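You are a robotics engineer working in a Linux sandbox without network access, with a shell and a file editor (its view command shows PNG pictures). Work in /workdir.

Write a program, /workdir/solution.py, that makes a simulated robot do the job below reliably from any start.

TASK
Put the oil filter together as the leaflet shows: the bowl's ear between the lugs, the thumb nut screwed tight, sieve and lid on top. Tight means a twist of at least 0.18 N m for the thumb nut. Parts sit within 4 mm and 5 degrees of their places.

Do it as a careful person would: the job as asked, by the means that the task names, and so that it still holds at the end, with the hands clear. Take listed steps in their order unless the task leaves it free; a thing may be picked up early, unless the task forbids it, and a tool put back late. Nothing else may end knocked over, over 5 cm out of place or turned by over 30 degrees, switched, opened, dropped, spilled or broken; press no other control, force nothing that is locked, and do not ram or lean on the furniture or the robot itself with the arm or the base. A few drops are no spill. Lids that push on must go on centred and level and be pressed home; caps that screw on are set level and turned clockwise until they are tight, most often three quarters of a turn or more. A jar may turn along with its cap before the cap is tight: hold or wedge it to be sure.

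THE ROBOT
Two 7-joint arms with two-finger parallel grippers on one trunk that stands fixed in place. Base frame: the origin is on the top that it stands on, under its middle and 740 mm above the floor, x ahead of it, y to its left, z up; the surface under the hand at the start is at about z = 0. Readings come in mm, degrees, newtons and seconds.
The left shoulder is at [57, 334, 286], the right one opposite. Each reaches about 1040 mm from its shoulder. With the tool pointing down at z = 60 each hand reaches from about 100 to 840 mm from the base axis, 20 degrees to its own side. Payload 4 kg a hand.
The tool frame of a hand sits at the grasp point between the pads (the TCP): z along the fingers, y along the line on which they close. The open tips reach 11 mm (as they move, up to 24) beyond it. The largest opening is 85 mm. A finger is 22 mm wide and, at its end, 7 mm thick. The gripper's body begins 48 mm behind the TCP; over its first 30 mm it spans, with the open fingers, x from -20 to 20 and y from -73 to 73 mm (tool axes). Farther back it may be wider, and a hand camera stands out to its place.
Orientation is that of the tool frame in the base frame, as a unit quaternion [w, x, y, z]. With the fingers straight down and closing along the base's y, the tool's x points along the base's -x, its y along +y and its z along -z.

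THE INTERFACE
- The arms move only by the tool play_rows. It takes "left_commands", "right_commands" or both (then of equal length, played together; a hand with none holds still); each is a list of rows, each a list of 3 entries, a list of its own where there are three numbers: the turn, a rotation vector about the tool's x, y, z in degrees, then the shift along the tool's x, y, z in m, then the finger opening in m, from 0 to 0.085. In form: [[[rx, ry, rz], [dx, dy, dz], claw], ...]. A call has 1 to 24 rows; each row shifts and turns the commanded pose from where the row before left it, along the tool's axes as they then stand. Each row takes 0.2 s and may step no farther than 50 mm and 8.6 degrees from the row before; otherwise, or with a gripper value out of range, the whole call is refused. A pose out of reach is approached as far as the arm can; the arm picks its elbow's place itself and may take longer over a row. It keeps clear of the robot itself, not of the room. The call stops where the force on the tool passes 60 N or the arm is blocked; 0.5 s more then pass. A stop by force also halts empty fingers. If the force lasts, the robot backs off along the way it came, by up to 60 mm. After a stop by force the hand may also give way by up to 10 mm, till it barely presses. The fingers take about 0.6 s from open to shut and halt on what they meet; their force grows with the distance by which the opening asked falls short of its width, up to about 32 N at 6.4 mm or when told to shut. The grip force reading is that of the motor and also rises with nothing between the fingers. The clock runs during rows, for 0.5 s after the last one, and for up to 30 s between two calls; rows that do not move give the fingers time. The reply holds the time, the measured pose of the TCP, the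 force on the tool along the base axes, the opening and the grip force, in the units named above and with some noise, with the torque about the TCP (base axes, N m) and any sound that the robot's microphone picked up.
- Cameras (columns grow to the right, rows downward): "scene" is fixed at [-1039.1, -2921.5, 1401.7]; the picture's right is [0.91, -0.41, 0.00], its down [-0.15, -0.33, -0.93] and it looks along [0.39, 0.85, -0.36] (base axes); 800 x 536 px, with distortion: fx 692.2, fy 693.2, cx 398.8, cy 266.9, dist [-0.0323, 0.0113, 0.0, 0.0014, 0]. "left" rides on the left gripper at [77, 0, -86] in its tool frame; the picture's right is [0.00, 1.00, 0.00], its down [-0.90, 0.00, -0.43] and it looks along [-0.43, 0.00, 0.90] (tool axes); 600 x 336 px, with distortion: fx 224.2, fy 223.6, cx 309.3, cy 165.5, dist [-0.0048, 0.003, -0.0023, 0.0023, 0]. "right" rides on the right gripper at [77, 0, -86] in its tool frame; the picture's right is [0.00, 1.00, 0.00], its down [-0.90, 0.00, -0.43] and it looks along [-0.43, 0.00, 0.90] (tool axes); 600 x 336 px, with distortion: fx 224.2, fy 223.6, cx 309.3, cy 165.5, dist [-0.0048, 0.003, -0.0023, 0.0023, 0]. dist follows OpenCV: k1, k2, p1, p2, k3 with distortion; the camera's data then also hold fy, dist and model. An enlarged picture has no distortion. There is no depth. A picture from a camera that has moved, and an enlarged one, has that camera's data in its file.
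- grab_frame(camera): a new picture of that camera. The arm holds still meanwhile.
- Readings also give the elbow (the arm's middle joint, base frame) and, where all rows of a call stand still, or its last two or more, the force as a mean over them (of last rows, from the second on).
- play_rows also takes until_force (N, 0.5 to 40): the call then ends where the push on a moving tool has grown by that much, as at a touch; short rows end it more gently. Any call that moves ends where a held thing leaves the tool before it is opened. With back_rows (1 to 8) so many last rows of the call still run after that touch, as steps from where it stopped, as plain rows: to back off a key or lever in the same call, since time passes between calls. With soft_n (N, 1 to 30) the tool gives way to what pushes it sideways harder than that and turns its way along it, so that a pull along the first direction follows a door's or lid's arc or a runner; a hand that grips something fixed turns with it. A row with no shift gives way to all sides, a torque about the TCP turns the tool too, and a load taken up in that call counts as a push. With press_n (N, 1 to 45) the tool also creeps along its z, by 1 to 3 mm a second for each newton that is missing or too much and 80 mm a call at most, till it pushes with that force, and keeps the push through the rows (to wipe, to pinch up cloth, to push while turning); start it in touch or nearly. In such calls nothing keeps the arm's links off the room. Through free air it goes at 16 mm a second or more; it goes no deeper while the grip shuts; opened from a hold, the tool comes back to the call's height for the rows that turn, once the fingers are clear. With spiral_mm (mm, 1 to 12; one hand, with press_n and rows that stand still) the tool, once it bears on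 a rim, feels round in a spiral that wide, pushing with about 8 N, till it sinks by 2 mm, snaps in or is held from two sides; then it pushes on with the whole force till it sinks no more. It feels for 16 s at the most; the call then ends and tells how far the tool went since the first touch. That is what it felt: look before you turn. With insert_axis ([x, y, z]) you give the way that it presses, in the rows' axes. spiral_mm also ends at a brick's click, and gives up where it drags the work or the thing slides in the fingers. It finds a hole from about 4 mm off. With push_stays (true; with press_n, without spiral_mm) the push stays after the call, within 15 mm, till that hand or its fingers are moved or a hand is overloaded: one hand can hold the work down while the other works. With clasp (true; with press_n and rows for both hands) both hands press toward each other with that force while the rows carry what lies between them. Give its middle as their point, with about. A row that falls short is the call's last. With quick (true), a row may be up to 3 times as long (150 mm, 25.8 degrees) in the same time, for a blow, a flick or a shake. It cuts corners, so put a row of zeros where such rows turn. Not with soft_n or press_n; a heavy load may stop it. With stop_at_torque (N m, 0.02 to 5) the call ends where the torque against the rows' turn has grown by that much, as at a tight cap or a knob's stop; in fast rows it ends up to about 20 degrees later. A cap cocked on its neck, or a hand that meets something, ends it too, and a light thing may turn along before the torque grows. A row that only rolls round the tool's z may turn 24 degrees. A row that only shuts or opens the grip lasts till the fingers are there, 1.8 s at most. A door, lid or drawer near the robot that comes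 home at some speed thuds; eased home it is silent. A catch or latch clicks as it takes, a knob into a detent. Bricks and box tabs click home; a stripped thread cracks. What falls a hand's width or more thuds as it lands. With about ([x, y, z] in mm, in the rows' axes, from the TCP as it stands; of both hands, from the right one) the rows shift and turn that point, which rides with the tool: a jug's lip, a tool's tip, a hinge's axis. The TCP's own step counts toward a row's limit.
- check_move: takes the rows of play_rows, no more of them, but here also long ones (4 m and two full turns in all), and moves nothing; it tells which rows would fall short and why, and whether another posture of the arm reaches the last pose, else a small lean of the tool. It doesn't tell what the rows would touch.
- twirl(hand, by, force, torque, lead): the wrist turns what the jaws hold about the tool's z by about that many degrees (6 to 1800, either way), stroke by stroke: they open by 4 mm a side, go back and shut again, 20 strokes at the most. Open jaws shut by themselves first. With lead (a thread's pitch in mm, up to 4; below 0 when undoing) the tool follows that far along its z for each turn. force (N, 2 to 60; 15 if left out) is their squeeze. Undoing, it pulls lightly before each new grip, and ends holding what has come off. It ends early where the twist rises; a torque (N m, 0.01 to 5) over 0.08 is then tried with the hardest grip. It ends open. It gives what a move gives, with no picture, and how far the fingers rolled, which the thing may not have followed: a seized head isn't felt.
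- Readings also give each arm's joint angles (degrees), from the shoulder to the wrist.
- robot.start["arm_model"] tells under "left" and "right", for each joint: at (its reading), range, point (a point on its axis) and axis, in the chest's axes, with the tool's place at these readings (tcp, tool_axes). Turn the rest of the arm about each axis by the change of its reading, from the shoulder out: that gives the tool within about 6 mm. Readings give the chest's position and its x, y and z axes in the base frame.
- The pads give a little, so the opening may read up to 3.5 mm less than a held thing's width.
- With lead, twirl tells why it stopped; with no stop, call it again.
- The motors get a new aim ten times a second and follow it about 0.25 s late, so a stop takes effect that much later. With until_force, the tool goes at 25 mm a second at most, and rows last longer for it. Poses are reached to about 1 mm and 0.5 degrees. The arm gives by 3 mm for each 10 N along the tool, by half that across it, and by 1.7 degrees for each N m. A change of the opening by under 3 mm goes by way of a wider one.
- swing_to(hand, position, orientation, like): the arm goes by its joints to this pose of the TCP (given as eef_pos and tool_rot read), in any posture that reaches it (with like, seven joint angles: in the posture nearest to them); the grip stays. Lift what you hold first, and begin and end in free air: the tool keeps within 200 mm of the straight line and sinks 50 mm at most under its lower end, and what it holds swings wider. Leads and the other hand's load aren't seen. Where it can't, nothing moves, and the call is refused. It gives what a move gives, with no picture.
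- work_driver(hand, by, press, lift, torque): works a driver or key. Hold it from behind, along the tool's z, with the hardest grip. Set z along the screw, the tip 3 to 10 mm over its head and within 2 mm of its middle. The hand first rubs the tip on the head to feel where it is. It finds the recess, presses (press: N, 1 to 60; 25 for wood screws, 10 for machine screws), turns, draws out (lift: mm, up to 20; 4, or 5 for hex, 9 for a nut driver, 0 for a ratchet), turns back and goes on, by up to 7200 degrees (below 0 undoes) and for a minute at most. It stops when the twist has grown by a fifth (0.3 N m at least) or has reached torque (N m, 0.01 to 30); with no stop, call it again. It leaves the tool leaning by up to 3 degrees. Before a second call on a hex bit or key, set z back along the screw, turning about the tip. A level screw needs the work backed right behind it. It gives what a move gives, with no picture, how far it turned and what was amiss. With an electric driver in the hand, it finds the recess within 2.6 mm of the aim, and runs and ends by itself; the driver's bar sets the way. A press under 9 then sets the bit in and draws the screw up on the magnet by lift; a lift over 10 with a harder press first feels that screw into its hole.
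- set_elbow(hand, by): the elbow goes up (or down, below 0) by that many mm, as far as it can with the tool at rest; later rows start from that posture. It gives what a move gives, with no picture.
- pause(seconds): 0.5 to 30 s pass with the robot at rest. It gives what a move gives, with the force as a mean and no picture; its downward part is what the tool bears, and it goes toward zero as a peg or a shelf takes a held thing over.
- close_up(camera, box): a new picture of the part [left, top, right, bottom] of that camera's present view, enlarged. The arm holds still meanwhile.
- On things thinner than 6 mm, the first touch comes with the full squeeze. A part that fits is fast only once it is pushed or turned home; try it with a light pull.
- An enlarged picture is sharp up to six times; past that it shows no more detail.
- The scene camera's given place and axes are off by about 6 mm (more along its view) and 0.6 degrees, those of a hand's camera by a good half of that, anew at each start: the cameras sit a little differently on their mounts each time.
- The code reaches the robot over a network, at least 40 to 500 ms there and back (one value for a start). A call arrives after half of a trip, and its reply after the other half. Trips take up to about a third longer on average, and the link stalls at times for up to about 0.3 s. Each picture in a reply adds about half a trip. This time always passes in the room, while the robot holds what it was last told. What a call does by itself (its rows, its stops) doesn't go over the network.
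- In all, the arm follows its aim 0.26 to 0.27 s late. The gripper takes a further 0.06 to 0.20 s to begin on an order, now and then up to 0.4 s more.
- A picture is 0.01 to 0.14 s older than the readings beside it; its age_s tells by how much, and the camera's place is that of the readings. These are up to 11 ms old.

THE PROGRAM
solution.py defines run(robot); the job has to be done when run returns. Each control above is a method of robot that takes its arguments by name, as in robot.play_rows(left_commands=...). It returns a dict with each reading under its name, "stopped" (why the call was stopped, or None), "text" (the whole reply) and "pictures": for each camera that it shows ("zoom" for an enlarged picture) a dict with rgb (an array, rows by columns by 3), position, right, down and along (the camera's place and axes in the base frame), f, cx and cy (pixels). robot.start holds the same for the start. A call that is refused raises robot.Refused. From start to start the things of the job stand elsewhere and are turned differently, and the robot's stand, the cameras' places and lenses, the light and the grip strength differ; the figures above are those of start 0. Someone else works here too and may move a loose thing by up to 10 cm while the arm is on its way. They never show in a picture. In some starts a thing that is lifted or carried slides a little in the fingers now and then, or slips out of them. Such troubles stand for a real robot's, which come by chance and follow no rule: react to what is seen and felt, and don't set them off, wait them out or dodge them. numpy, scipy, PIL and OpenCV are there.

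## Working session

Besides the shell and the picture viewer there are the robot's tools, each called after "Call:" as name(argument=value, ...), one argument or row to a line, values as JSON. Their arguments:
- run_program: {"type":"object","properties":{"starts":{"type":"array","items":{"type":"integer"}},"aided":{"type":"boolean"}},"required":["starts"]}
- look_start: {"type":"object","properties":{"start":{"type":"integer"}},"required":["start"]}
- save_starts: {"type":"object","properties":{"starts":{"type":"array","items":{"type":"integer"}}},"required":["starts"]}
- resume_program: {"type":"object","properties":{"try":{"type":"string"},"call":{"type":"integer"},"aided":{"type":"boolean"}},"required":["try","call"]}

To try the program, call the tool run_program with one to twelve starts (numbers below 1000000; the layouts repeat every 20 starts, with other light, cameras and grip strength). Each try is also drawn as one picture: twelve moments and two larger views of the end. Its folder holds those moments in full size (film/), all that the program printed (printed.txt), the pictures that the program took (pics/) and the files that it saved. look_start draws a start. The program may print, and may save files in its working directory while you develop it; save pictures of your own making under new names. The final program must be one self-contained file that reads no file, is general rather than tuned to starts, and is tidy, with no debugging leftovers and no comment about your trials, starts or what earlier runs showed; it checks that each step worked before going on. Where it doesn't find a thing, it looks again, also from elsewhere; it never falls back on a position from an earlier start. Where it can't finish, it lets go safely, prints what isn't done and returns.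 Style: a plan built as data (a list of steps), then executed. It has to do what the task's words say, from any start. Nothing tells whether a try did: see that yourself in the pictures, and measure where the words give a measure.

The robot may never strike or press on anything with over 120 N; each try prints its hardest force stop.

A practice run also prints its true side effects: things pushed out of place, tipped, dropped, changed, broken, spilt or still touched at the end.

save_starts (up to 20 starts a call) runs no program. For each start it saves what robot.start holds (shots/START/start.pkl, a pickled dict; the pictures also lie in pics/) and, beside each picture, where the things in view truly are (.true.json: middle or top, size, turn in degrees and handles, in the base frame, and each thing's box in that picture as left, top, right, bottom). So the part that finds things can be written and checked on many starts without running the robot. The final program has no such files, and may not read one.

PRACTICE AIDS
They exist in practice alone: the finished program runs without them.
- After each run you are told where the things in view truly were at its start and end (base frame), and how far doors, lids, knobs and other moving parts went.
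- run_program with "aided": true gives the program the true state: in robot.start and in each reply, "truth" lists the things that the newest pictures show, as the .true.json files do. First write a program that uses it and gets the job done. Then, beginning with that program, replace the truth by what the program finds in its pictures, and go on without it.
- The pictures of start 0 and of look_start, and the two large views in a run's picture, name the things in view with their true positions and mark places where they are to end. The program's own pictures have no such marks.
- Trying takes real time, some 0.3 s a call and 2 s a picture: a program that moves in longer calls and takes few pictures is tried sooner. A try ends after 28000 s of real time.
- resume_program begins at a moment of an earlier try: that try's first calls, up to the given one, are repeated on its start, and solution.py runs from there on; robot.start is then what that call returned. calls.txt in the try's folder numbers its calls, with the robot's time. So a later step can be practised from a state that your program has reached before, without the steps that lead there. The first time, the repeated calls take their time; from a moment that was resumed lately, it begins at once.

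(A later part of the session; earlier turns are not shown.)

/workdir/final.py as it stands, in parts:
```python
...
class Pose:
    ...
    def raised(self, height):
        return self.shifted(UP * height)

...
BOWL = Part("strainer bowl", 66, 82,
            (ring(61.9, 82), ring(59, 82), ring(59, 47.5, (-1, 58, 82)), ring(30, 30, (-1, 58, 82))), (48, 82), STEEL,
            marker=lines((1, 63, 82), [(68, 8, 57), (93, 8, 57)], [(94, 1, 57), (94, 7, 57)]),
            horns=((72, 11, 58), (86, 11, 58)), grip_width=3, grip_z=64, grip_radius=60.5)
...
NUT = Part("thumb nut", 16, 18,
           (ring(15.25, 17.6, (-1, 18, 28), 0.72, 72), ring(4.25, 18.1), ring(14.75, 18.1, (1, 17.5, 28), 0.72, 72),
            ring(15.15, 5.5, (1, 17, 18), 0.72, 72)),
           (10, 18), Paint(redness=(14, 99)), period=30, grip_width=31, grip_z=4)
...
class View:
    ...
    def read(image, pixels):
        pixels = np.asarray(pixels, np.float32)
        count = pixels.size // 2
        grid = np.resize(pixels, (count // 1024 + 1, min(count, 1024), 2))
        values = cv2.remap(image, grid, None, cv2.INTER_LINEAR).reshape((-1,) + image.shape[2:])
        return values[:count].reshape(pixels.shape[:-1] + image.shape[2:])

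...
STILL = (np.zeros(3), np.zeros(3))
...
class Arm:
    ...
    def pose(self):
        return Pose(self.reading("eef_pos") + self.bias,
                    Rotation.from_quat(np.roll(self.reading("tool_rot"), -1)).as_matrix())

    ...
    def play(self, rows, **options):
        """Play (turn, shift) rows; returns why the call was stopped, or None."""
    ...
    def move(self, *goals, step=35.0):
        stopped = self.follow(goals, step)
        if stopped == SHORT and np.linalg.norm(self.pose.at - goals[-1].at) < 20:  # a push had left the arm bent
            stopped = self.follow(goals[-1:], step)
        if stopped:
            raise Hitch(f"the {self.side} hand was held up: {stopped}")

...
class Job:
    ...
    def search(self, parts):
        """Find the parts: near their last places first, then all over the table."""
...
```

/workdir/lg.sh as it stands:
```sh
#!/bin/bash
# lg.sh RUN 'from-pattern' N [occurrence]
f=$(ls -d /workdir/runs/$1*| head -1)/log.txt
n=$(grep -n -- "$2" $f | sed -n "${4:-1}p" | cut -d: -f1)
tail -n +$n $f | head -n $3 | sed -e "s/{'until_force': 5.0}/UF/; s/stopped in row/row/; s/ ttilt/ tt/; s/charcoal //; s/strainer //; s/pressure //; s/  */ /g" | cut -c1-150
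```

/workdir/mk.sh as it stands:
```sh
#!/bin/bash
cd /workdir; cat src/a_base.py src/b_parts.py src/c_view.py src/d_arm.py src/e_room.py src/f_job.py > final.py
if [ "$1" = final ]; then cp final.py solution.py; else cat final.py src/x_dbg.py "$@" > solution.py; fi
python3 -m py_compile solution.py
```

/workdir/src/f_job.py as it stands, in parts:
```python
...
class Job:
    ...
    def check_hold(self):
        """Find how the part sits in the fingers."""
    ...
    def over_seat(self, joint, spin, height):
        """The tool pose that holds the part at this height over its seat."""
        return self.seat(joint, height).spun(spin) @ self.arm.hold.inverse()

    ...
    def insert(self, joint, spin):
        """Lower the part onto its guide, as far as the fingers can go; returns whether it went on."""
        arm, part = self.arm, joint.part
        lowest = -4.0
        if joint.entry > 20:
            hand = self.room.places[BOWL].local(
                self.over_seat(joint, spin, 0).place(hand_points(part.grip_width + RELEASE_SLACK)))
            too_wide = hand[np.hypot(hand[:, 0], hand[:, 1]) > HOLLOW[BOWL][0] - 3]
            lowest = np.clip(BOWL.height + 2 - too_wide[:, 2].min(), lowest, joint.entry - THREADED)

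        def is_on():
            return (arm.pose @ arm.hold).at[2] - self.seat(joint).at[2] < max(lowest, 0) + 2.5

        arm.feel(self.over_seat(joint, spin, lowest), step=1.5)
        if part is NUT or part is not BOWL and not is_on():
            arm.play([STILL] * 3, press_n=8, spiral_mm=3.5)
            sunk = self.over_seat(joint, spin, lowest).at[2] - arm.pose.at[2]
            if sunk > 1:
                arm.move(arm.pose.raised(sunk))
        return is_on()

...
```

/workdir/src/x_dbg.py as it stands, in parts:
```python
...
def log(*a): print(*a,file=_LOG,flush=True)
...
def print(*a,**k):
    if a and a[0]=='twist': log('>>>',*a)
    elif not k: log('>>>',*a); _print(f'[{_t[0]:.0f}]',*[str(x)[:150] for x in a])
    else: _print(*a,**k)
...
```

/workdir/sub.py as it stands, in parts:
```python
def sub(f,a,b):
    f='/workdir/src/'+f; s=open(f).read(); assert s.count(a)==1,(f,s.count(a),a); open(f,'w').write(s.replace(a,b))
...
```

View /workdir/runs/020_start53/film.png

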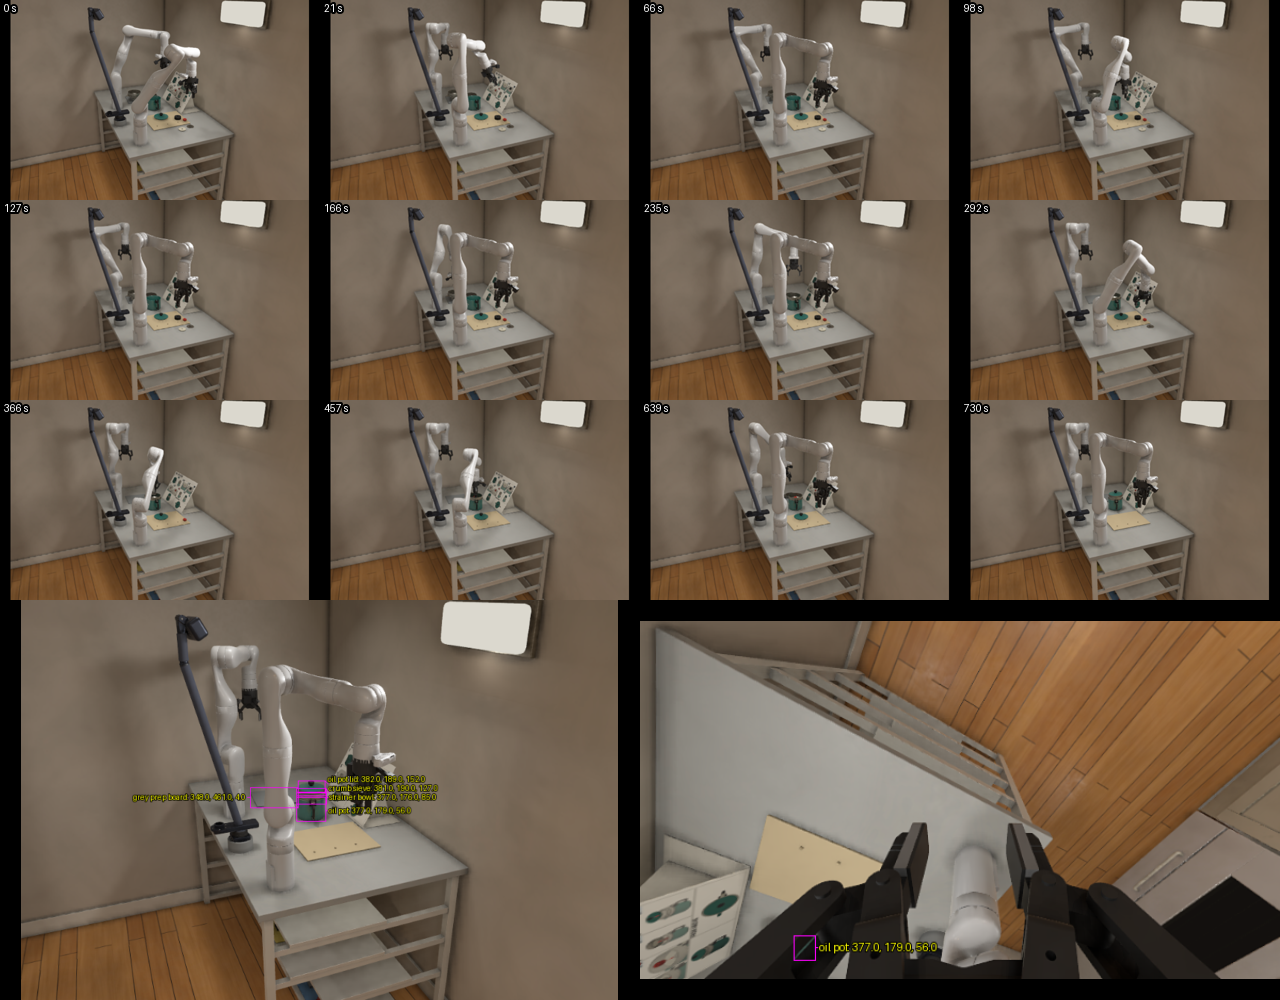

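```bash
cd /workdir && grep -n "fit strainer bowl\|fit oil pot " runs/020_start53/log.txt | awk '{print $1,$3,$4,$5,$6,$7,$8,$(NF)}' | awk 'NR%3==0' | tail -22; ./lg.sh 020_start53 'place thumb' 260 | grep -v "spin bowl\|close_up\|miss\|fit " | cut -c1-150 | grep -n "stroke\|snug\|STOP\|press" | cut -c1-170 | head -60
```

```text
113: strainer bowl [260.1 445.04 4.78] tilt -163.0
131: strainer bowl [257.97 445.58 6.67] tilt -163.0
141: strainer bowl [260.19 443.29 6.15] tilt -163.0
163: oil pot [364.16 196.62 -1.09] tilt -90.0
188: strainer bowl [452.18 92.82 133.54] tilt -92.0
202: strainer bowl [363.5 195.49 59.2 ] -92.0
219: oil pot [365.18 196.49 -1.12] tilt -90.0
246: strainer bowl [365.48 196.75 43.14] tilt -91.0
292: strainer bowl [366.14 196.5 43.61] tilt -91.0
313: strainer bowl [365.95 196.63 43.04] tilt -91.0
359: strainer bowl [366.22 196.86 43.48] tilt -91.0
380: strainer bowl [366.11 196.75 42.96] tilt -91.0
425: strainer bowl [366.06 196.96 43.25] tilt -91.0
435: strainer bowl [366. 196.09 43.35] tilt -91.0
491: strainer bowl [364.62 196.75 43.75] tilt -90.0
501: strainer bowl [364.91 196.13 43.85] tilt -90.0
534: strainer bowl [380.12 189.47 43.66] tilt -104.0
544: strainer bowl [379.72 189.41 43.72] tilt -104.0
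681: strainer bowl [380.48 191.4 42.5 ] -107.0
717: oil pot lid [344.72 -24.63 7.36] -90.0
734: oil pot lid [343.58 -23.39 26.81] -90.0
758: oil pot lid [379.38 191.68 143.44] -58.0
11: #210 r play 11 UF t=434.3 [365.9 195.9 121.1] roll 121 lean 0.7 w 30.8 F [-0.1 -0.6 0.3] T [-0.01 0.04 -0.01] STOP row 11 (right hand): the force on 
12: #211 r play 3 {'press_n': 8, 'spiral_mm': 3.5} t=451.5 [370.2 193.1 121.9] roll 120 lean 1.2 w 30.8 F [-4.4 9.4 6.3] T [ 0.12 0.11 -0.03] 
15:stroke 
16: #212 r play 24 {'press_n': 8, 'stop_at_torque': 0.12} t=457.2 [378.9 189.1 120.2] roll -72 lean 1.1 w 30.8 F [3.2 1.2 8. ] T [0.2 0.04 0.01] 
17: -> stroke it fell short
32:stroke 
33: #226 r play 24 {'press_n': 8, 'stop_at_torque': 0.12} t=493.8 [379.7 188.9 121. ] roll -57 lean 0.3 w 30.9 F [ 0.4 -1.7 7.6] T [-0.1 0.05 0.04] 
34: #227 r play 9 {'press_n': 8, 'stop_at_torque': 0.12} t=496.3 [379.6 189.3 120.7] roll -129 lean 0.8 w 30.9 F [ 1.1 -0.9 6.7] T [-0.07 0.02 0.04] 
35: -> stroke None
40:stroke 
41: #232 r play 24 {'press_n': 8, 'stop_at_torque': 0.12} t=510.8 [380. 189.1 120.6] roll -57 lean 0.4 w 31.6 F [-0.8 -0.2 8.1] T [-0.18 0.08 0.02] 
42: #233 r play 9 {'press_n': 8, 'stop_at_torque': 0.12} t=513.2 [380. 189.2 120.3] roll -129 lean 0.6 w 31.6 F [-0.3 -1.4 6.2] T [-0.1 0.04 0.02] 
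43: -> stroke None
48:stroke 
49: #238 r play 24 {'press_n': 8, 'stop_at_torque': 0.12} t=527.2 [380.8 188.9 120.9] roll -57 lean 0.1 w 31.9 F [-0.3 -1.3 6.1] T [-0.14 0.05 0.01] 
50: #239 r play 9 {'press_n': 8, 'stop_at_torque': 0.12} t=529.7 [380.4 188.5 120.6] roll -129 lean 0.3 w 31.9 F [-0.9 -1.8 7.6] T [-0.09 0.07 0.03] 
51: -> stroke None
56:stroke 
57: #244 r play 24 {'press_n': 8, 'stop_at_torque': 0.12} t=544.3 [380.7 189.5 120.7] roll -57 lean 0.4 w 31.9 F [ 0.8 -0.4 7.6] T [-0.3 -0.12 0.05] 
58: #245 r play 9 {'press_n': 8, 'stop_at_torque': 0.12} t=546.8 [380.2 189. 120.4] roll -128 lean 0.6 w 31.9 F [ 0.1 -1.4 6.5] T [-0.1 0.1 -0.02] 
59: -> stroke None
64:stroke 
65: #250 r play 24 {'press_n': 8, 'stop_at_torque': 0.12} t=561.2 [379.5 189. 120.4] roll -57 lean 0.4 w 30.9 F [-2.6 -2.2 9.5] T [-0.13 0.04 0.01] 
66: #251 r play 9 {'press_n': 8, 'stop_at_torque': 0.12} t=563.7 [379.7 189.4 120.2] roll -129 lean 0.3 w 30.9 F [-2.1 -0.7 7.6] T [-0.07 0.07 0.08] 
67: -> stroke None
72:stroke 
73: #256 r play 24 {'press_n': 8, 'stop_at_torque': 0.12} t=578.6 [380.1 189. 120.7] roll -57 lean 0.6 w 31.6 F [0.8 0.3 7.1] T [-0.12 0.06 0.06] 
74: #257 r play 9 {'press_n': 8, 'stop_at_torque': 0.12} t=581.2 [380.1 189.4 120.4] roll -129 lean 0.7 w 31.6 F [0.2 0.5 6.5] T [-0.1 0.07 0.05] 
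75: -> stroke None
80:stroke 
81: #262 r play 24 {'press_n': 8, 'stop_at_torque': 0.12} t=595.4 [380.4 189.6 120.7] roll -57 lean 0.1 w 32.0 F [ 1.3 -2.4 8.9] T [-0.12 0.11 -0.01] 
82: #263 r play 9 {'press_n': 8, 'stop_at_torque': 0.12} t=597.9 [380.2 189.7 120.4] roll -129 lean 0.1 w 32.0 F [-0.5 -1. 7.3] T [-0.11 0.11 0.02] 
83: -> stroke None
88:stroke 
89: #268 r play 24 {'press_n': 8, 'stop_at_torque': 0.12} t=611.6 [380.5 190.3 120.5] roll -1 lean 0.1 w 31.9 F [ 0.2 -0.6 -0.1] T [ 0.01 0.02 -0.02] STO
90: -> stroke row 18 (right hand): the torque grew by the amount asked; the commanded pose is now the measured one
91:snug
92: #269 r play 4 {'press_n': 8} t=613.0 [381.3 190.6 120.4] roll -5 lean 0.1 w 31.9 F [-0.7 0.1 6.6] T [-0.07 0.07 0.11] 
93: #270 r play 4 {'press_n': 8} t=614.4 [381.4 190.6 120.4] roll -9 lean 0.1 w 31.9 F [-1.4 -0.7 8.2] T [0.03 0.05 0.09] 
94: #271 r play 4 {'press_n': 8} t=615.8 [381.7 190.6 120.4] roll -13 lean 0.1 w 31.9 F [-0.5 -0.8 6.1] T [0.06 0.11 0.15] 
95: #272 r play 4 {'press_n': 8} t=617.2 [381.7 190.5 120.3] roll -16 lean 0.3 w 31.9 F [ 0.6 -1.7 9.3] T [-0.14 0.01 0.25] 
96: #273 r play 4 {'press_n': 8} t=618.6 [381.8 190.4 120.3] roll -21 lean 0.5 w 31.9 F [ 0.7 -1.8 7.6] T [-0.04 0.03 0.23] 
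97: #274 r play 4 {'press_n': 8} t=620.0 [381.9 190.6 120.2] roll -24 lean 0.5 w 31.9 F [ 0.6 -1.2 7.8] T [-0.05 0.04 0.24] 
98: #275 r play 4 {'press_n': 8} t=621.5 [382.3 190.6 120. ] roll -28 lean 0.4 w 31.5 F [-0.3 -1.1 8.6] T [0.03 0.06 0.21] 
99: #276 r play 4 {'press_n': 8} t=622.9 [382.8 190.5 119.8] roll -33 lean 0.0 w 31.1 F [-0.5 -1.4 10.1] T [-0.05 0.01 0.16] 
100: #277 r play 4 {'press_n': 8} t=624.3 [383. 190.6 119.7] roll -36 lean 0.3 w 31.1 F [ 2. -0.9 8.1] T [0.07 0.06 0.31] 
101: -> snug 0.31
129: #301 l play 14 UF t=672.2 [394.5 244.5 153.4] roll 1 lean 0.9 w 3.7 F [ 0.4 -0.6 1. ] T [ 0.01 -0.05 -0.02] STOP row 13 (left hand): the force on the
```

```bash
cd /workdir && ./lg.sh 020_start53 'place thumb' 50 | grep -v "spin bowl\|close_up" | cut -c1-220; grep -A1 "spiral_mm" runs/020_start5[2-7]/log.txt runs/020_start67/log.txt runs/020_start71/log.txt | cut -c10-330
```

```text
place thumb nut
sight_base thumb nut 
 #198 r play 22 t=415.8 [362.5 196.8 173.7] roll 120 lean 2.4 w 30.8 F [-0.5 0.4 0. ] T [-0.01 0.02 0.01] 
 miss [-2.3 -0.4 -1. ] [-0.1 -0.1 0.1]
 fit thumb nut [362.51 196.36 150.49] tilt 1.7 spin 179.38 sup 0.96 seen 0.71 err [ 0.5 1.6 -0.5] tt 2 tyaw 45.0
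 fit bowl [364.62 196.75 43.75] tilt 0.4 spin -90.46 sup 0.75 seen 0.72 err [ 0.9 1.1 -0.2] tt 0 tyaw -90.0
 fit bowl [365.09 196.48 43.62] tilt 0.0 spin -90.46 sup 0.73 seen 0.72 err [ 1.1 1. -0.4] tt 0 tyaw -90.0
line_up thumb nut 
 #201 r play 1 t=420.1 [365.2 196.1 173.8] roll 120 lean 1.2 w 30.8 F [ 0.4 -0.3 -0.6] T [ 0.05 -0.02 0.02] 
 miss [-0.2 -0.3 -0.4] [ 0.1 -0.3 0. ]
 #202 r play 9 UF t=422.5 [364.4 197.9 132.2] roll 120 lean 1.2 w 30.8 F [0.1 0.2 0.3] T [ 0.01 0.01 -0.01] 
 miss [-1. 1.5 0.2] [ 0.1 -0.3 0. ]
 fit bowl [365.1 196.31 43.8 ] tilt 0.2 spin -90.46 sup 0.68 seen 0.56 err [ 1. 0.7 -0.2] tt 0 tyaw -90.0
 fit bowl [364.91 196.13 43.85] tilt 0.0 spin -90.46 sup 0.69 seen 0.56 err [ 0.9 0.6 -0.1] tt 0 tyaw -90.0
 fit thumb nut [363.89 197.85 109.19] tilt 0.4 spin 179.35 sup 0.94 seen 0.70 err [ 0.8 0.8 -0.8] tt 1 tyaw 45.0
 #205 r play 1 t=426.9 [365.3 196. 133. ] roll 121 lean 0.6 w 30.8 F [-0.5 -0.1 -0.5] T [0.02 0. 0.02] 
 miss [0.1 0. 0.4] [0.1 0.2 0.1]
 #206 r play 1 UF t=427.7 [365.5 196.1 132.2] roll 121 lean 0.7 w 30.8 F [-1. 0.4 0. ] T [-0.02 0. 0.01] 
 miss [ 0.3 0.1 -0.1] [0.1 0. 0.1]
 fit bowl [365.11 196.39 43.64] tilt 0.2 spin -89.49 sup 0.69 seen 0.56 err [ 1.1 0.7 -0.4] tt 0 tyaw -90.0
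 fit bowl [365.03 196.14 43.66] tilt 0.0 spin -89.49 sup 0.69 seen 0.57 err [ 1. 0.6 -0.3] tt 0 tyaw -90.0
 fit thumb nut [365.31 196.35 107.78] tilt 0.3 spin -179.67 sup 0.96 seen 0.70 err [ 0.3 1.3 -0.2] tt 0 tyaw 46.0
 #209 r play 1 t=431.4 [365.5 195.6 132.4] roll 120 lean 0.7 w 30.8 F [ 0.7 -0.9 0.3] T [0.02 0.01 0. ] 
 miss [ 0.2 -0.4 0.3] [-0.4 0.4 -0.3]
insert thumb nut 
 #210 r play 11 UF t=434.3 [365.9 195.9 121.1] roll 121 lean 0.7 w 30.8 F [-0.1 -0.6 0.3] T [-0.01 0.04 -0.01] STOP row 11 (right hand): the force on 
 #211 r play 3 {'press_n': 8, 'spiral_mm': 3.5} t=451.5 [370.2 193.1 121.9] roll 120 lean 1.2 w 30.8 F [-4.4 9.4 6.3] T [ 0.12 0.11 -0.03] 
 text ["right joints allow a turn about the tool's z of: [320.0, -90.0]", 'the right tool went since the first touch: [4.2, -3.1, 0.8]']
 -> insert True
stroke 
 #212 r play 24 {'press_n': 8, 'stop_at_torque': 0.12} t=457.2 [378.9 189.1 120.2] roll -72 lean 1.1 w 30.8 F [3.2 1.2 8. ] T [0.2 0.04 0.01] 
 -> stroke it fell short
 #213 r play 1 t=459.1 [379. 189. 120.1] roll -72 lean 1.0 w 38.7 F [ 0.1 -0.1 -0.6] T [0. 0.02 0.01] 
 #214 r play 4 t=460.5 [376.5 187.5 159. ] roll -72 lean 1.9 w 38.7 F [-0.3 -0.1 0.4] T [ 0.01 -0.02 0. ] 
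 miss [-2.5 -1.5 -6.1] [-0.9 0.2 0. ]
sits thumb nut
study bowl
 #215 r play 1 t=461.9 [376.3 187.7 158.8] roll -72 lean 1.9 w 85.0 F [ 0.4 0. -0.2] T [-0.01 0.02 0. ] 
 #216 r play 6 t=463.8 [351.6 201. 267.3] roll -76 lean 0.1 w 85.0 F [ 0.7 -0.6 -0.1] T [0.03 0.02 0.01] 
 miss [0.1 1.3 0.2] [ 0.1 -0. 0.4]
start52/log.txt:  #184 r play 3 {'press_n': 8, 'spiral_mm': 3.5} t=496.1 [299.7 166.  127. ] roll 113 lean 1.5 w 30.6 F [-2.6  1.2  7.5] T [-0.18  0.03 -0.05]  
start52/log.txt-        text ["right joints allow a turn about the tool's z of: [330.0, -100.0]", 'the right tool went since the first touch: [-1.4, 2.2, -0.2]']

start53/log.txt:  #182 r play 3 {'press_n': 8, 'spiral_mm': 3.5} t=384.5 [365.6 196.2 107.4] roll -2 lean 0.1 w 19.2 F [-1.2 -0.5 -0.4] T [ 0.04 -0.02 -0.01] STOP stopped in row 3 (right hand): it sank and bears again, or is held from two sides; the commanded pose is now the measured one 
start53/log.txt-        text ["right joints allow a turn about the tool's z of: [200.0, -210.0]", 'the right tool went since the first touch: [-1.3, 0.6, -10.0]', 'stopped in row 3 (right hand): it sank and bears again, or is held from two sides; the commanded pose is now the measured one']

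start53/log.txt:  #211 r play 3 {'press_n': 8, 'spiral_mm': 3.5} t=451.5 [370.2 193.1 121.9] roll 120 lean 1.2 w 30.8 F [-4.4  9.4  6.3] T [ 0.12  0.11 -0.03]  
start53/log.txt-        text ["right joints allow a turn about the tool's z of: [320.0, -90.0]", 'the right tool went since the first touch: [4.2, -3.1, 0.8]']

start54/log.txt:  #176 r play 3 {'press_n': 8, 'spiral_mm': 3.5} t=414.4 [325.2 183.3 107.3] roll -19 lean 0.7 w 19.6 F [-0.7 -0.6 -0.3] T [-0.02  0.04  0.02] STOP stopped in row 3 (right hand): it sank and bears again, or is held from two sides; the commanded pose is now the measured one 
start54/log.txt-        text ["right joints allow a turn about the tool's z of: [190.0, -230.0]", 'the right tool went since the first touch: [1.5, -2.9, -10.0]', 'stopped in row 3 (right hand): it sank and bears again, or is held from two sides; the commanded pose is now the measured one']

start54/log.txt:  #202 r play 3 {'press_n': 8, 'spiral_mm': 3.5} t=478.6 [326.8 189.2 123.6] roll 117 lean 1.2 w 30.9 F [ 0.6 -2.8 -0.5] T [ 0.31  0.   -0.03] STOP stopped in row 3 (right hand): it sank and bears again, or is held from two sides; the commanded pose is now the measured one 
start54/log.txt-        text ["right joints allow a turn about the tool's z of: [320.0, -90.0]", 'the right tool went since the first touch: [-0.5, 2.5, 0.2]', 'stopped in row 3 (right hand): it sank and bears again, or is held from two sides; the commanded pose is now the measured one']

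start55/log.txt:  #206 r play 3 {'press_n': 8, 'spiral_mm': 3.5} t=444.3 [331.5 225.8 125.1] roll 109 lean 3.2 w 31.0 F [ -1.  -11.3   8.8] T [-0.3   0.   -0.01]  
start55/log.txt-        text ["right joints allow a turn about the tool's z of: [310.0, -100.0]", 'the right tool went since the first touch: [1.8, 3.5, -0.3]']

start56/log.txt:  #168 r play 3 {'press_n': 8, 'spiral_mm': 3.5} t=372.1 [387.1 238.3 105.9] roll -84 lean 10.2 w 19.5 F [ 1.6 -0.1  0.4] T [ 0.01  0.01 -0.02] STOP stopped in row 3 (right hand): it sank and bears again, or is held from two sides; the commanded pose is now the measured one 
start56/log.txt-        text ["right joints allow a turn about the tool's z of: [110.0, -270.0]", 'the right tool went since the first touch: [0.0, 0.6, -10.1]', 'stopped in row 3 (right hand): it sank and bears again, or is held from two sides; the commanded pose is now the measured one']

start56/log.txt:  #194 r play 3 {'press_n': 8, 'spiral_mm': 3.5} t=430.7 [382.5 243.3 123.5] roll 110 lean 0.7 w 32.0 F [-0.8 -1.4  1. ] T [ 0.06 -0.02 -0.01] STOP stopped in row 3 (right hand): it sank and bears again, or is held from two sides; the commanded pose is now the measured one 
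start56/log.txt-        text ["right joints allow a turn about the tool's z of: [300.0, -80.0]", 'the right tool went since the first touch: [1.4, 1.8, -0.8]', 'stopped in row 3 (right hand): it sank and bears again, or is held from two sides; the commanded pose is now the measured one']

start57/log.txt:  #190 l play 3 {'press_n': 8, 'spiral_mm': 3.5} t=428.0 [377.  261.1 124. ] roll 107 lean 1.6 w 31.8 F [ -5.  -12.1  10.3] T [-0.16  0.05 -0.05]  
start57/log.txt-        text ["left joints allow a turn about the tool's z of: [360.0, -150.0]", 'the left tool went since the first touch: [1.8, 0.9, -1.0]']

start67/log.txt:  #157 r play 3 {'press_n': 8, 'spiral_mm': 3.5} t=335.1 [381.8 138.1 106.3] roll -53 lean 0.7 w 20.1 F [-0.4  0.3  1. ] T [-0.03 -0.03  0.01] STOP stopped in row 3 (right hand): it sank and bears again, or is held from two sides; the commanded pose is now the measured one 
start67/log.txt-        text ["right joints allow a turn about the tool's z of: [160.0, -270.0]", 'the right tool went since the first touch: [-1.0, -2.6, -10.1]', 'stopped in row 3 (right hand): it sank and bears again, or is held from two sides; the commanded pose is now the measured one']

start67/log.txt:  #202 r play 3 {'press_n': 8, 'spiral_mm': 3.5} t=426.7 [381.  140.4 123.3] roll 112 lean 0.2 w 31.4 F [-0.2 -1.7  0.8] T [ 0.04 -0.02  0.03] STOP stopped in row 3 (right hand): it sank and bears again, or is held from two sides; the commanded pose is now the measured one 
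start67/log.txt-        text ["right joints allow a turn about the tool's z of: [320.0, -100.0]", 'the right tool went since the first touch: [1.4, 1.9, -0.1]', 'stopped in row 3 (right hand): it sank and bears again, or is held from two sides; the commanded pose is now the measured one']

start67/log.txt:  #302 l play 3 {'press_n': 8, 'spiral_mm': 3.5} t=664.4 [328.3 124.8 152.9] roll -38 lean 1.3 w 3.1 F [ 0.1 -0.8 -0.3] T [ 0.    0.06 -0.01] STOP stopped in row 3 (left hand): it sank and bears again, or is held from two sides; the commanded pose is now the measured one 
start67/log.txt-        text ["left joints allow a turn about the tool's z of: [220.0, -290.0]", 'the left tool went since the first touch: [-0.7, -0.1, -8.6]', 'stopped in row 3 (left hand): it sank and bears again, or is held from two sides; the commanded pose is now the measured one']

start71/log.txt:  #189 r play 3 {'press_n': 8, 'spiral_mm': 3.5} t=475.5 [179.6 159.5 123. ] roll 117 lean 2.2 w 32.0 F [ 1.7 -2.3  9.3] T [-0.13 -0.11 -0.02]  
start71/log.txt-        text ["right joints allow a turn about the tool's z of: [320.0, -110.0]", 'the right tool went since the first touch: [-4.0, 3.0, -0.7]']
```

```bash
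cd /workdir && cat > t_nutins.py <<'E'
import re,glob
for f in sorted(glob.glob('runs/01[5-9]*/log.txt')+glob.glob('runs/02*/log.txt')):
    L=open(f).read().split('\n')
    for i,l in enumerate(L):
        if l.startswith('insert thumb'):
            # last nut fit and pose at that time
            j=max(k for k in range(i) if 'fit thumb nut' in L[k]); 
            k=max(k for k in range(j) if ' play ' in L[k])
            vec=lambda s:[float(x) for x in re.search(r'\[([^\]]*)\]',s).group(1).split()]
            nut=vec(L[j]); err=vec(L[j].split('err')[1]) if 'err' in L[j] else [0,0,0]; tcp=vec(L[k].split(' t=')[1])
            off=nut[2]-err[2]-tcp[2]
            out=[]
            for m in L[i+1:i+14]:
                if ' play ' in m:
                    p=vec(m.split(' t=')[1]); out.append(('S' if 'spiral' in m else 'F' if 'until' in m else 'R' if 'stop_at' in m else 'm')+f'{p[2]+off:.1f}({p[0]-tcp[0]:.0f},{p[1]-tcp[1]:.0f})'+('!' if 'STOP' in m else ''))
            print(f[5:17],f'est-true {err[2]:+.1f}',' '.join(out))
E
python3 t_nutins.py
```

```text
018_start40/ est-true -5.8 F103.7(-0,-0)! R103.8(1,1) m103.8(1,1) m141.3(1,0) m141.8(-0,1) m237.3(16,-22)
018_start42/ est-true -6.8 F104.0(-1,1) R104.0(-0,3) m104.0(-0,3) m142.1(-1,1) m142.6(-1,1) m239.3(-5,11)
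018_start43/ est-true -3.6 F103.9(1,-0)! S97.7(3,-4)! R94.4(2,-1) m94.4(2,-1) m135.3(3,-4) m134.6(3,-4) m237.8(-4,10)
018_start44/ est-true -2.2 F98.5(1,0) R95.6(1,1) m95.6(1,1) m134.7(1,-0) m135.2(1,-0) m240.8(15,-18)
018_start45/ est-true -2.9 F104.3(0,1)! S98.3(4,-0)! R96.9(6,-1) m96.8(6,-1) m136.7(4,-1) m136.7(5,-1) m237.6(-3,13)
019_start46/ est-true -0.2 F97.1(-1,-1) S96.9(1,0)! R96.1(1,1) R96.0(1,0) m96.0(1,0) m135.1(2,1)
019_start48/ est-true -0.7 F98.6(1,1)! S98.8(-1,2)! R97.7(0,2) R97.5(-0,2) m97.7(-0,2) m138.3(0,2)
019_start49/ est-true +0.0 F99.0(0,-0)! S98.0(-0,2)! R97.3(1,2) R97.1(1,1) m97.0(1,1) m136.6(-0,1)
019_start50/ est-true -0.8 F98.5(1,-0)! S97.0(-0,0) R96.3(-0,-1) R95.9(-1,-1) m95.8(-1,-1) m136.9(-4,2)
020_start52/ est-true +0.4 F99.0(-0,1)! S98.6(-2,3) R98.2(-0,4) R97.8(1,4) m97.7(1,4) m138.0(1,3)
020_start53/ est-true -0.2 F96.9(0,-0)! S97.7(5,-3) R96.0(13,-7) m95.9(14,-7) m134.8(11,-9) m134.6(11,-8)
020_start54/ est-true -0.4 F99.0(0,-1)! S99.3(-0,2)! R98.3(-1,1) R98.1(-1,2) m98.0(-1,2) m137.8(-1,-0)
020_start55/ est-true +0.8 F98.5(-1,1)! S98.6(1,5) R97.8(-0,7) R97.6(-1,9) m97.6(-1,9) m139.7(-0,12)
020_start56/ est-true -0.6 F99.4(-2,2)! S98.9(-0,3)! R98.1(5,2) R97.8(3,0) m97.9(3,0) m135.5(3,1)
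020_start57/ est-true +1.0 F97.6(1,0)! S96.9(3,1) R95.5(2,2) R95.0(0,5) m95.0(0,5) m138.5(4,6)
020_start67/ est-true +0.7 F97.4(0,-0)! S97.3(2,2)! R96.6(4,1) R96.2(3,1) m96.3(3,1) m136.6(4,2)
020_start71/ est-true -0.0 F98.4(-0,1)! S97.6(-4,4) R96.7(-2,5) R96.7(-2,4) m96.6(-2,4) m136.9(-2,4)
```

```bash
cd /workdir && grep -H ">>>" runs/01[2-9]*/log.txt runs/02*/log.txt | grep -v "tightened\|put together\|twist" | sed 's/runs\///; s/\/log.txt:>>>//' | cut -c1-140
```

```text
016_start21 put the felt disc on the stud: the felt disc can't be set in place as it is held
016_start21 put the felt disc on the stud: no hand can get at the felt disc
016_start21 put the felt disc on the stud: no hand can get at the felt disc
016_start21 put the felt disc on the stud: no hand can get at the felt disc
016_start21 put the felt disc on the stud: no hand can get at the felt disc
016_start21 put the felt disc on the stud: no hand can get at the felt disc
016_start21 Not done: put the felt disc on the stud; put the cartridge on the stud; put the pressure plate on the stud; start the thumb nut 
017_start21 put the cartridge on the stud: the charcoal cartridge won't go on
017_start21 put the cartridge on the stud: the charcoal cartridge is no longer where it was
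017_start21 put the cartridge on the stud: no hand can get at the charcoal cartridge
017_start21 put the cartridge on the stud: no hand can get at the charcoal cartridge
017_start21 put the cartridge on the stud: no hand can get at the charcoal cartridge
017_start21 put the cartridge on the stud: no hand can get at the charcoal cartridge
017_start21 Not done: put the cartridge on the stud; put the pressure plate on the stud; start the thumb nut on the stud; screw the thumb nu
018_start40 screw the thumb nut tight: can't see the nut on its stud
018_start40 screw the thumb nut tight: can't see the nut on its stud
018_start40 screw the thumb nut tight: can't see the nut on its stud
018_start40 screw the thumb nut tight: can't see the nut on its stud
018_start40 screw the thumb nut tight: can't see the nut on its stud
018_start40 screw the thumb nut tight: can't see the nut on its stud
018_start40 screw the thumb nut tight: can't see the nut on its stud
018_start40 screw the thumb nut tight: can't see the nut on its stud
018_start40 Not done: screw the thumb nut tight; set the sieve on the bowl; put the lid on; take the hands clear
018_start41 set the bowl in the pot, its ear between the lugs: the strainer bowl has left the fingers
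018_start41 put the felt disc on the stud: the felt disc has left the fingers
018_start41 put the cartridge on the stud: the right hand was held up: it fell short
018_start41 put the cartridge on the stud: the charcoal cartridge is no longer where it was
018_start41 put the cartridge on the stud: the charcoal cartridge doesn't sit right in the fingers
018_start41 put the cartridge on the stud: the charcoal cartridge has left the fingers
018_start41 put the cartridge on the stud: can't find the strainer bowl
018_start41 put the cartridge on the stud: can't find the strainer bowl
018_start41 put the cartridge on the stud: can't find the strainer bowl
018_start41 put the cartridge on the stud: can't find the strainer bowl
018_start41 Not done: put the cartridge on the stud; put the pressure plate on the stud; start the thumb nut on the stud; screw the thumb nu
018_start42 screw the thumb nut tight: can't see the nut on its stud
018_start42 screw the thumb nut tight: can't see the nut on its stud
018_start42 screw the thumb nut tight: can't see the nut on its stud
018_start42 screw the thumb nut tight: can't see the nut on its stud
018_start42 screw the thumb nut tight: can't see the nut on its stud
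018_start42 screw the thumb nut tight: can't see the nut on its stud
018_start42 screw the thumb nut tight: can't see the nut on its stud
018_start42 screw the thumb nut tight: can't see the nut on its stud
018_start42 Not done: screw the thumb nut tight; set the sieve on the bowl; put the lid on; take the hands clear
018_start43 put the cartridge on the stud: the right hand was held up: it fell short
018_start43 put the cartridge on the stud: the right hand was held up: it fell short
018_start44 screw the thumb nut tight: can't make out the strainer bowl
018_start45 start the thumb nut on the stud: the thumb nut has left the fingers
019_start46 put the felt disc on the stud: the felt disc is no longer where it was
019_start46 put the lid on: the fingers missed the oil pot lid
019_start47 put the felt disc on the stud: the felt disc is no longer where it was
019_start47 put the felt disc on the stud: the felt disc is no longer where it was
019_start47 put the felt disc on the stud: the felt disc is no longer where it was
019_start47 put the felt disc on the stud: the felt disc is no longer where it was
019_start47 put the felt disc on the stud: the felt disc is no longer where it was
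019_start47 put the felt disc on the stud: the felt disc is no longer where it was
019_start47 put the felt disc on the stud: the felt disc is no longer where it was
019_start47 put the felt disc on the stud: the felt disc is no longer where it was
019_start47 Not done: put the felt disc on the stud; put the cartridge on the stud; put the pressure plate on the stud; start the thumb nut 
019_start49 put the cartridge on the stud: the charcoal cartridge has left the fingers
019_start50 set the bowl in the pot, its ear between the lugs: can't see the oil pot past the strainer bowl
019_start51 set the bowl in the pot, its ear between the lugs: the right hand was held up: it fell short
019_start51 set the bowl in the pot, its ear between the lugs: can't find the strainer bowl
019_start51 set the bowl in the pot, its ear between the lugs: can't find the strainer bowl
019_start51 set the bowl in the pot, its ear between the lugs: can't find the strainer bowl
019_start51 set the bowl in the pot, its ear between the lugs: can't find the strainer bowl
019_start51 set the bowl in the pot, its ear between the lugs: can't find the strainer bowl
019_start51 set the bowl in the pot, its ear between the lugs: can't find the strainer bowl
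019_start51 set the bowl in the pot, its ear between the lugs: can't find the strainer bowl
019_start51 Not done: set the bowl in the pot, its ear between the lugs; put the felt disc on the stud; put the cartridge on the stud; put t
020_start54 put the felt disc on the stud: the felt disc is no longer where it was
020_start55 set the bowl in the pot, its ear between the lugs: the fingers missed the strainer bowl
020_start67 start the thumb nut on the stud: the fingers missed the thumb nut
020_start67 set the sieve on the bowl: the fingers missed the crumb sieve
```

```bash
cd /workdir && for r in 018_start41 018_start45 019_start49; do grep -B9 "has left the fingers" runs/$r/log.txt | grep -v "close_up\|miss\|spin " | sed -e "s/{'until_force': 5.0}/UF/; s/  */ /g" | cut -c1-200; done; grep -h "fit .*thumb nut.*\|fit " runs/018_start41/log.txt | wc -l
```

```text
 #72 l play 1 t=196.3 [267.9 537.8 94.9] roll -45 lean 0.3 w 3.2 F [-0.5 -0.6 0.9] T [ 0. 0.08 -0.03] 
 #73 l play 3 t=198.1 [268. 536.9 114.4] roll -45 lean 0.4 w 3.2 F [ 0.6 -0.4 -1.3] T [ 0.09 0. -0.02] 
place strainer bowl
sight_base strainer bowl 
 #75 l play 18 t=202.6 [302.2 450.7 212.4] roll -36 lean 0.0 w 0.0 F [-0.1 0.3 -0.1] T [0.02 0.02 0.01] STOP stopped in row 8 (left hand): the held thing left the tool; the commanded pose is now the 
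>>> set the bowl in the pot, its ear between the lugs: the strainer bowl has left the fingers
--
 #124 l play 1 t=324.4 [ 186.3 -109.3 26.3] roll 74 lean 10.7 w 57.1 F [ 0.2 0.1 -0.1] T [ 0.02 0. -0.01] 
 #125 l play 3 t=326.0 [ 186.3 -108.8 45.7] roll 74 lean 10.7 w 57.1 F [ 0.4 -0.6 0.3] T [0.01 0.01 0. ] 
place felt disc
sight_base felt disc 
 #127 l play 20 t=330.1 [240.6 -6. 104. ] roll 76 lean 8.1 w 0.0 F [-0.6 -0.7 0.4] T [ 0.04 -0.03 0.04] STOP stopped in row 9 (left hand): the held thing left the tool; the commanded pose is now the 
>>> put the felt disc on the stud: the felt disc has left the fingers
--
 #245 r play 1 t=642.1 [ 374.4 -278.2 30.2] roll 6 lean 0.2 w 55.0 F [ 0.6 -0.2 -0.1] T [-0.01 -0.03 0. ] 
 #246 r play 3 t=643.7 [ 373.8 -277.8 49.5] roll 6 lean 0.2 w 55.0 F [-0.3 0.1 -0.3] T [-0.04 0.01 0.02] 
place charcoal cartridge
sight_base charcoal cartridge 
 #248 r play 23 t=650.6 [358.1 198.9 183.7] roll -0 lean 0.5 w 0.0 F [-1.3 0.2 -0.5] T [-0.08 -0.14 -0.01] STOP stopped in row 23 (right hand): the held thing left the tool; the commanded pose is now 
>>> put the cartridge on the stud: the charcoal cartridge has left the fingers
 #174 r play 1 t=376.5 [ 447.8 -162.3 95.6] roll -54 lean 0.1 w 43.6 F [ 0.1 0. -0.7] T [0.04 0.02 0.02] 
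 #175 r play 2 t=377.4 [ 447.6 -159.8 58.7] roll -53 lean 0.2 w 43.6 F [ 0.9 -0.5 0.4] T [-0.03 0. -0.03] 
 #176 r play 12 UF t=380.4 [ 446.5 -160.8 33. ] roll -54 lean 0.3 w 43.6 F [-0.5 0.5 -0.1] T [0.01 0.01 0.01] 
 #177 r play 1 t=381.4 [ 447.3 -161.2 33.7] roll -54 lean 0.3 w 32.1 F [-0.9 -0.4 -0.7] T [0. 0. 0.01] 
 #178 r play 3 t=382.6 [ 447.5 -162.1 56.4] roll -54 lean 0.2 w 11.7 F [-4.6 -4.2 9.8] T [-0.26 0.38 -0.05] 
>>> start the thumb nut on the stud: the thumb nut has left the fingers
 #123 r play 3 t=317.8 [483.6 -68.7 48. ] roll -77 lean 0.4 w 54.8 F [-0.6 -1.1 -0.2] T [-0.04 -0.02 0.01] 
place charcoal cartridge
sight_base charcoal cartridge 
 #125 r set_ 0 {'hand': 'right', 'by': 300} t=320.5 [484.6 -68.1 48.2] roll -77 lean 0.6 w 54.8 F [ 1. -0.5 0. ] T [-0.01 0. 0.04] 
 #126 r play 20 t=324.5 [302.2 178.9 181.7] roll -78 lean 0.3 w 0.0 F [-1.6 1. 0. ] T [-0.03 -0.09 0. ] STOP stopped in row 17 (right hand): the held thing left the tool; the commanded pose is now the
 text ["right joints allow a turn about the tool's z of: [130.0, -290.0]", 'heard: thud', 'stopped in row 17 (right hand): the held thing left the tool; the commanded pose is now the measured one']
>>> put the cartridge on the stud: the charcoal cartridge has left the fingers
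146
```

```bash
cd /workdir && cat sub.py && python3 - <<'E'
from sub import *
sub('f_job.py','''        if part is NUT or part is not BOWL and not is_on():
            arm.play([STILL] * 3, press_n=8, spiral_mm=3.5)
            sunk = self.over_seat(joint, spin, lowest).at[2] - arm.pose.at[2]
            if sunk > 1:
                arm.move(arm.pose.raised(sunk))
''','''        if part is not BOWL and not is_on():
            arm.play([STILL] * 3, press_n=8, spiral_mm=3.5)
            sunk = self.over_seat(joint, spin, lowest).at[2] - arm.pose.at[2]
            if sunk > 1:
                arm.move(arm.pose.raised(sunk))
            if part is NUT:
                self.check_hold()
''')
E
./mk.sh
```

```text
def sub(f,a,b):
    f='/workdir/src/'+f; s=open(f).read(); assert s.count(a)==1,(f,s.count(a),a); open(f,'w').write(s.replace(a,b))
def between(f,a,b,new):
    f='/workdir/src/'+f; s=open(f).read(); i=s.index(a); j=s.index(b,i) if b else len(s); open(f,'w').write(s[:i]+new+s[j:])
```

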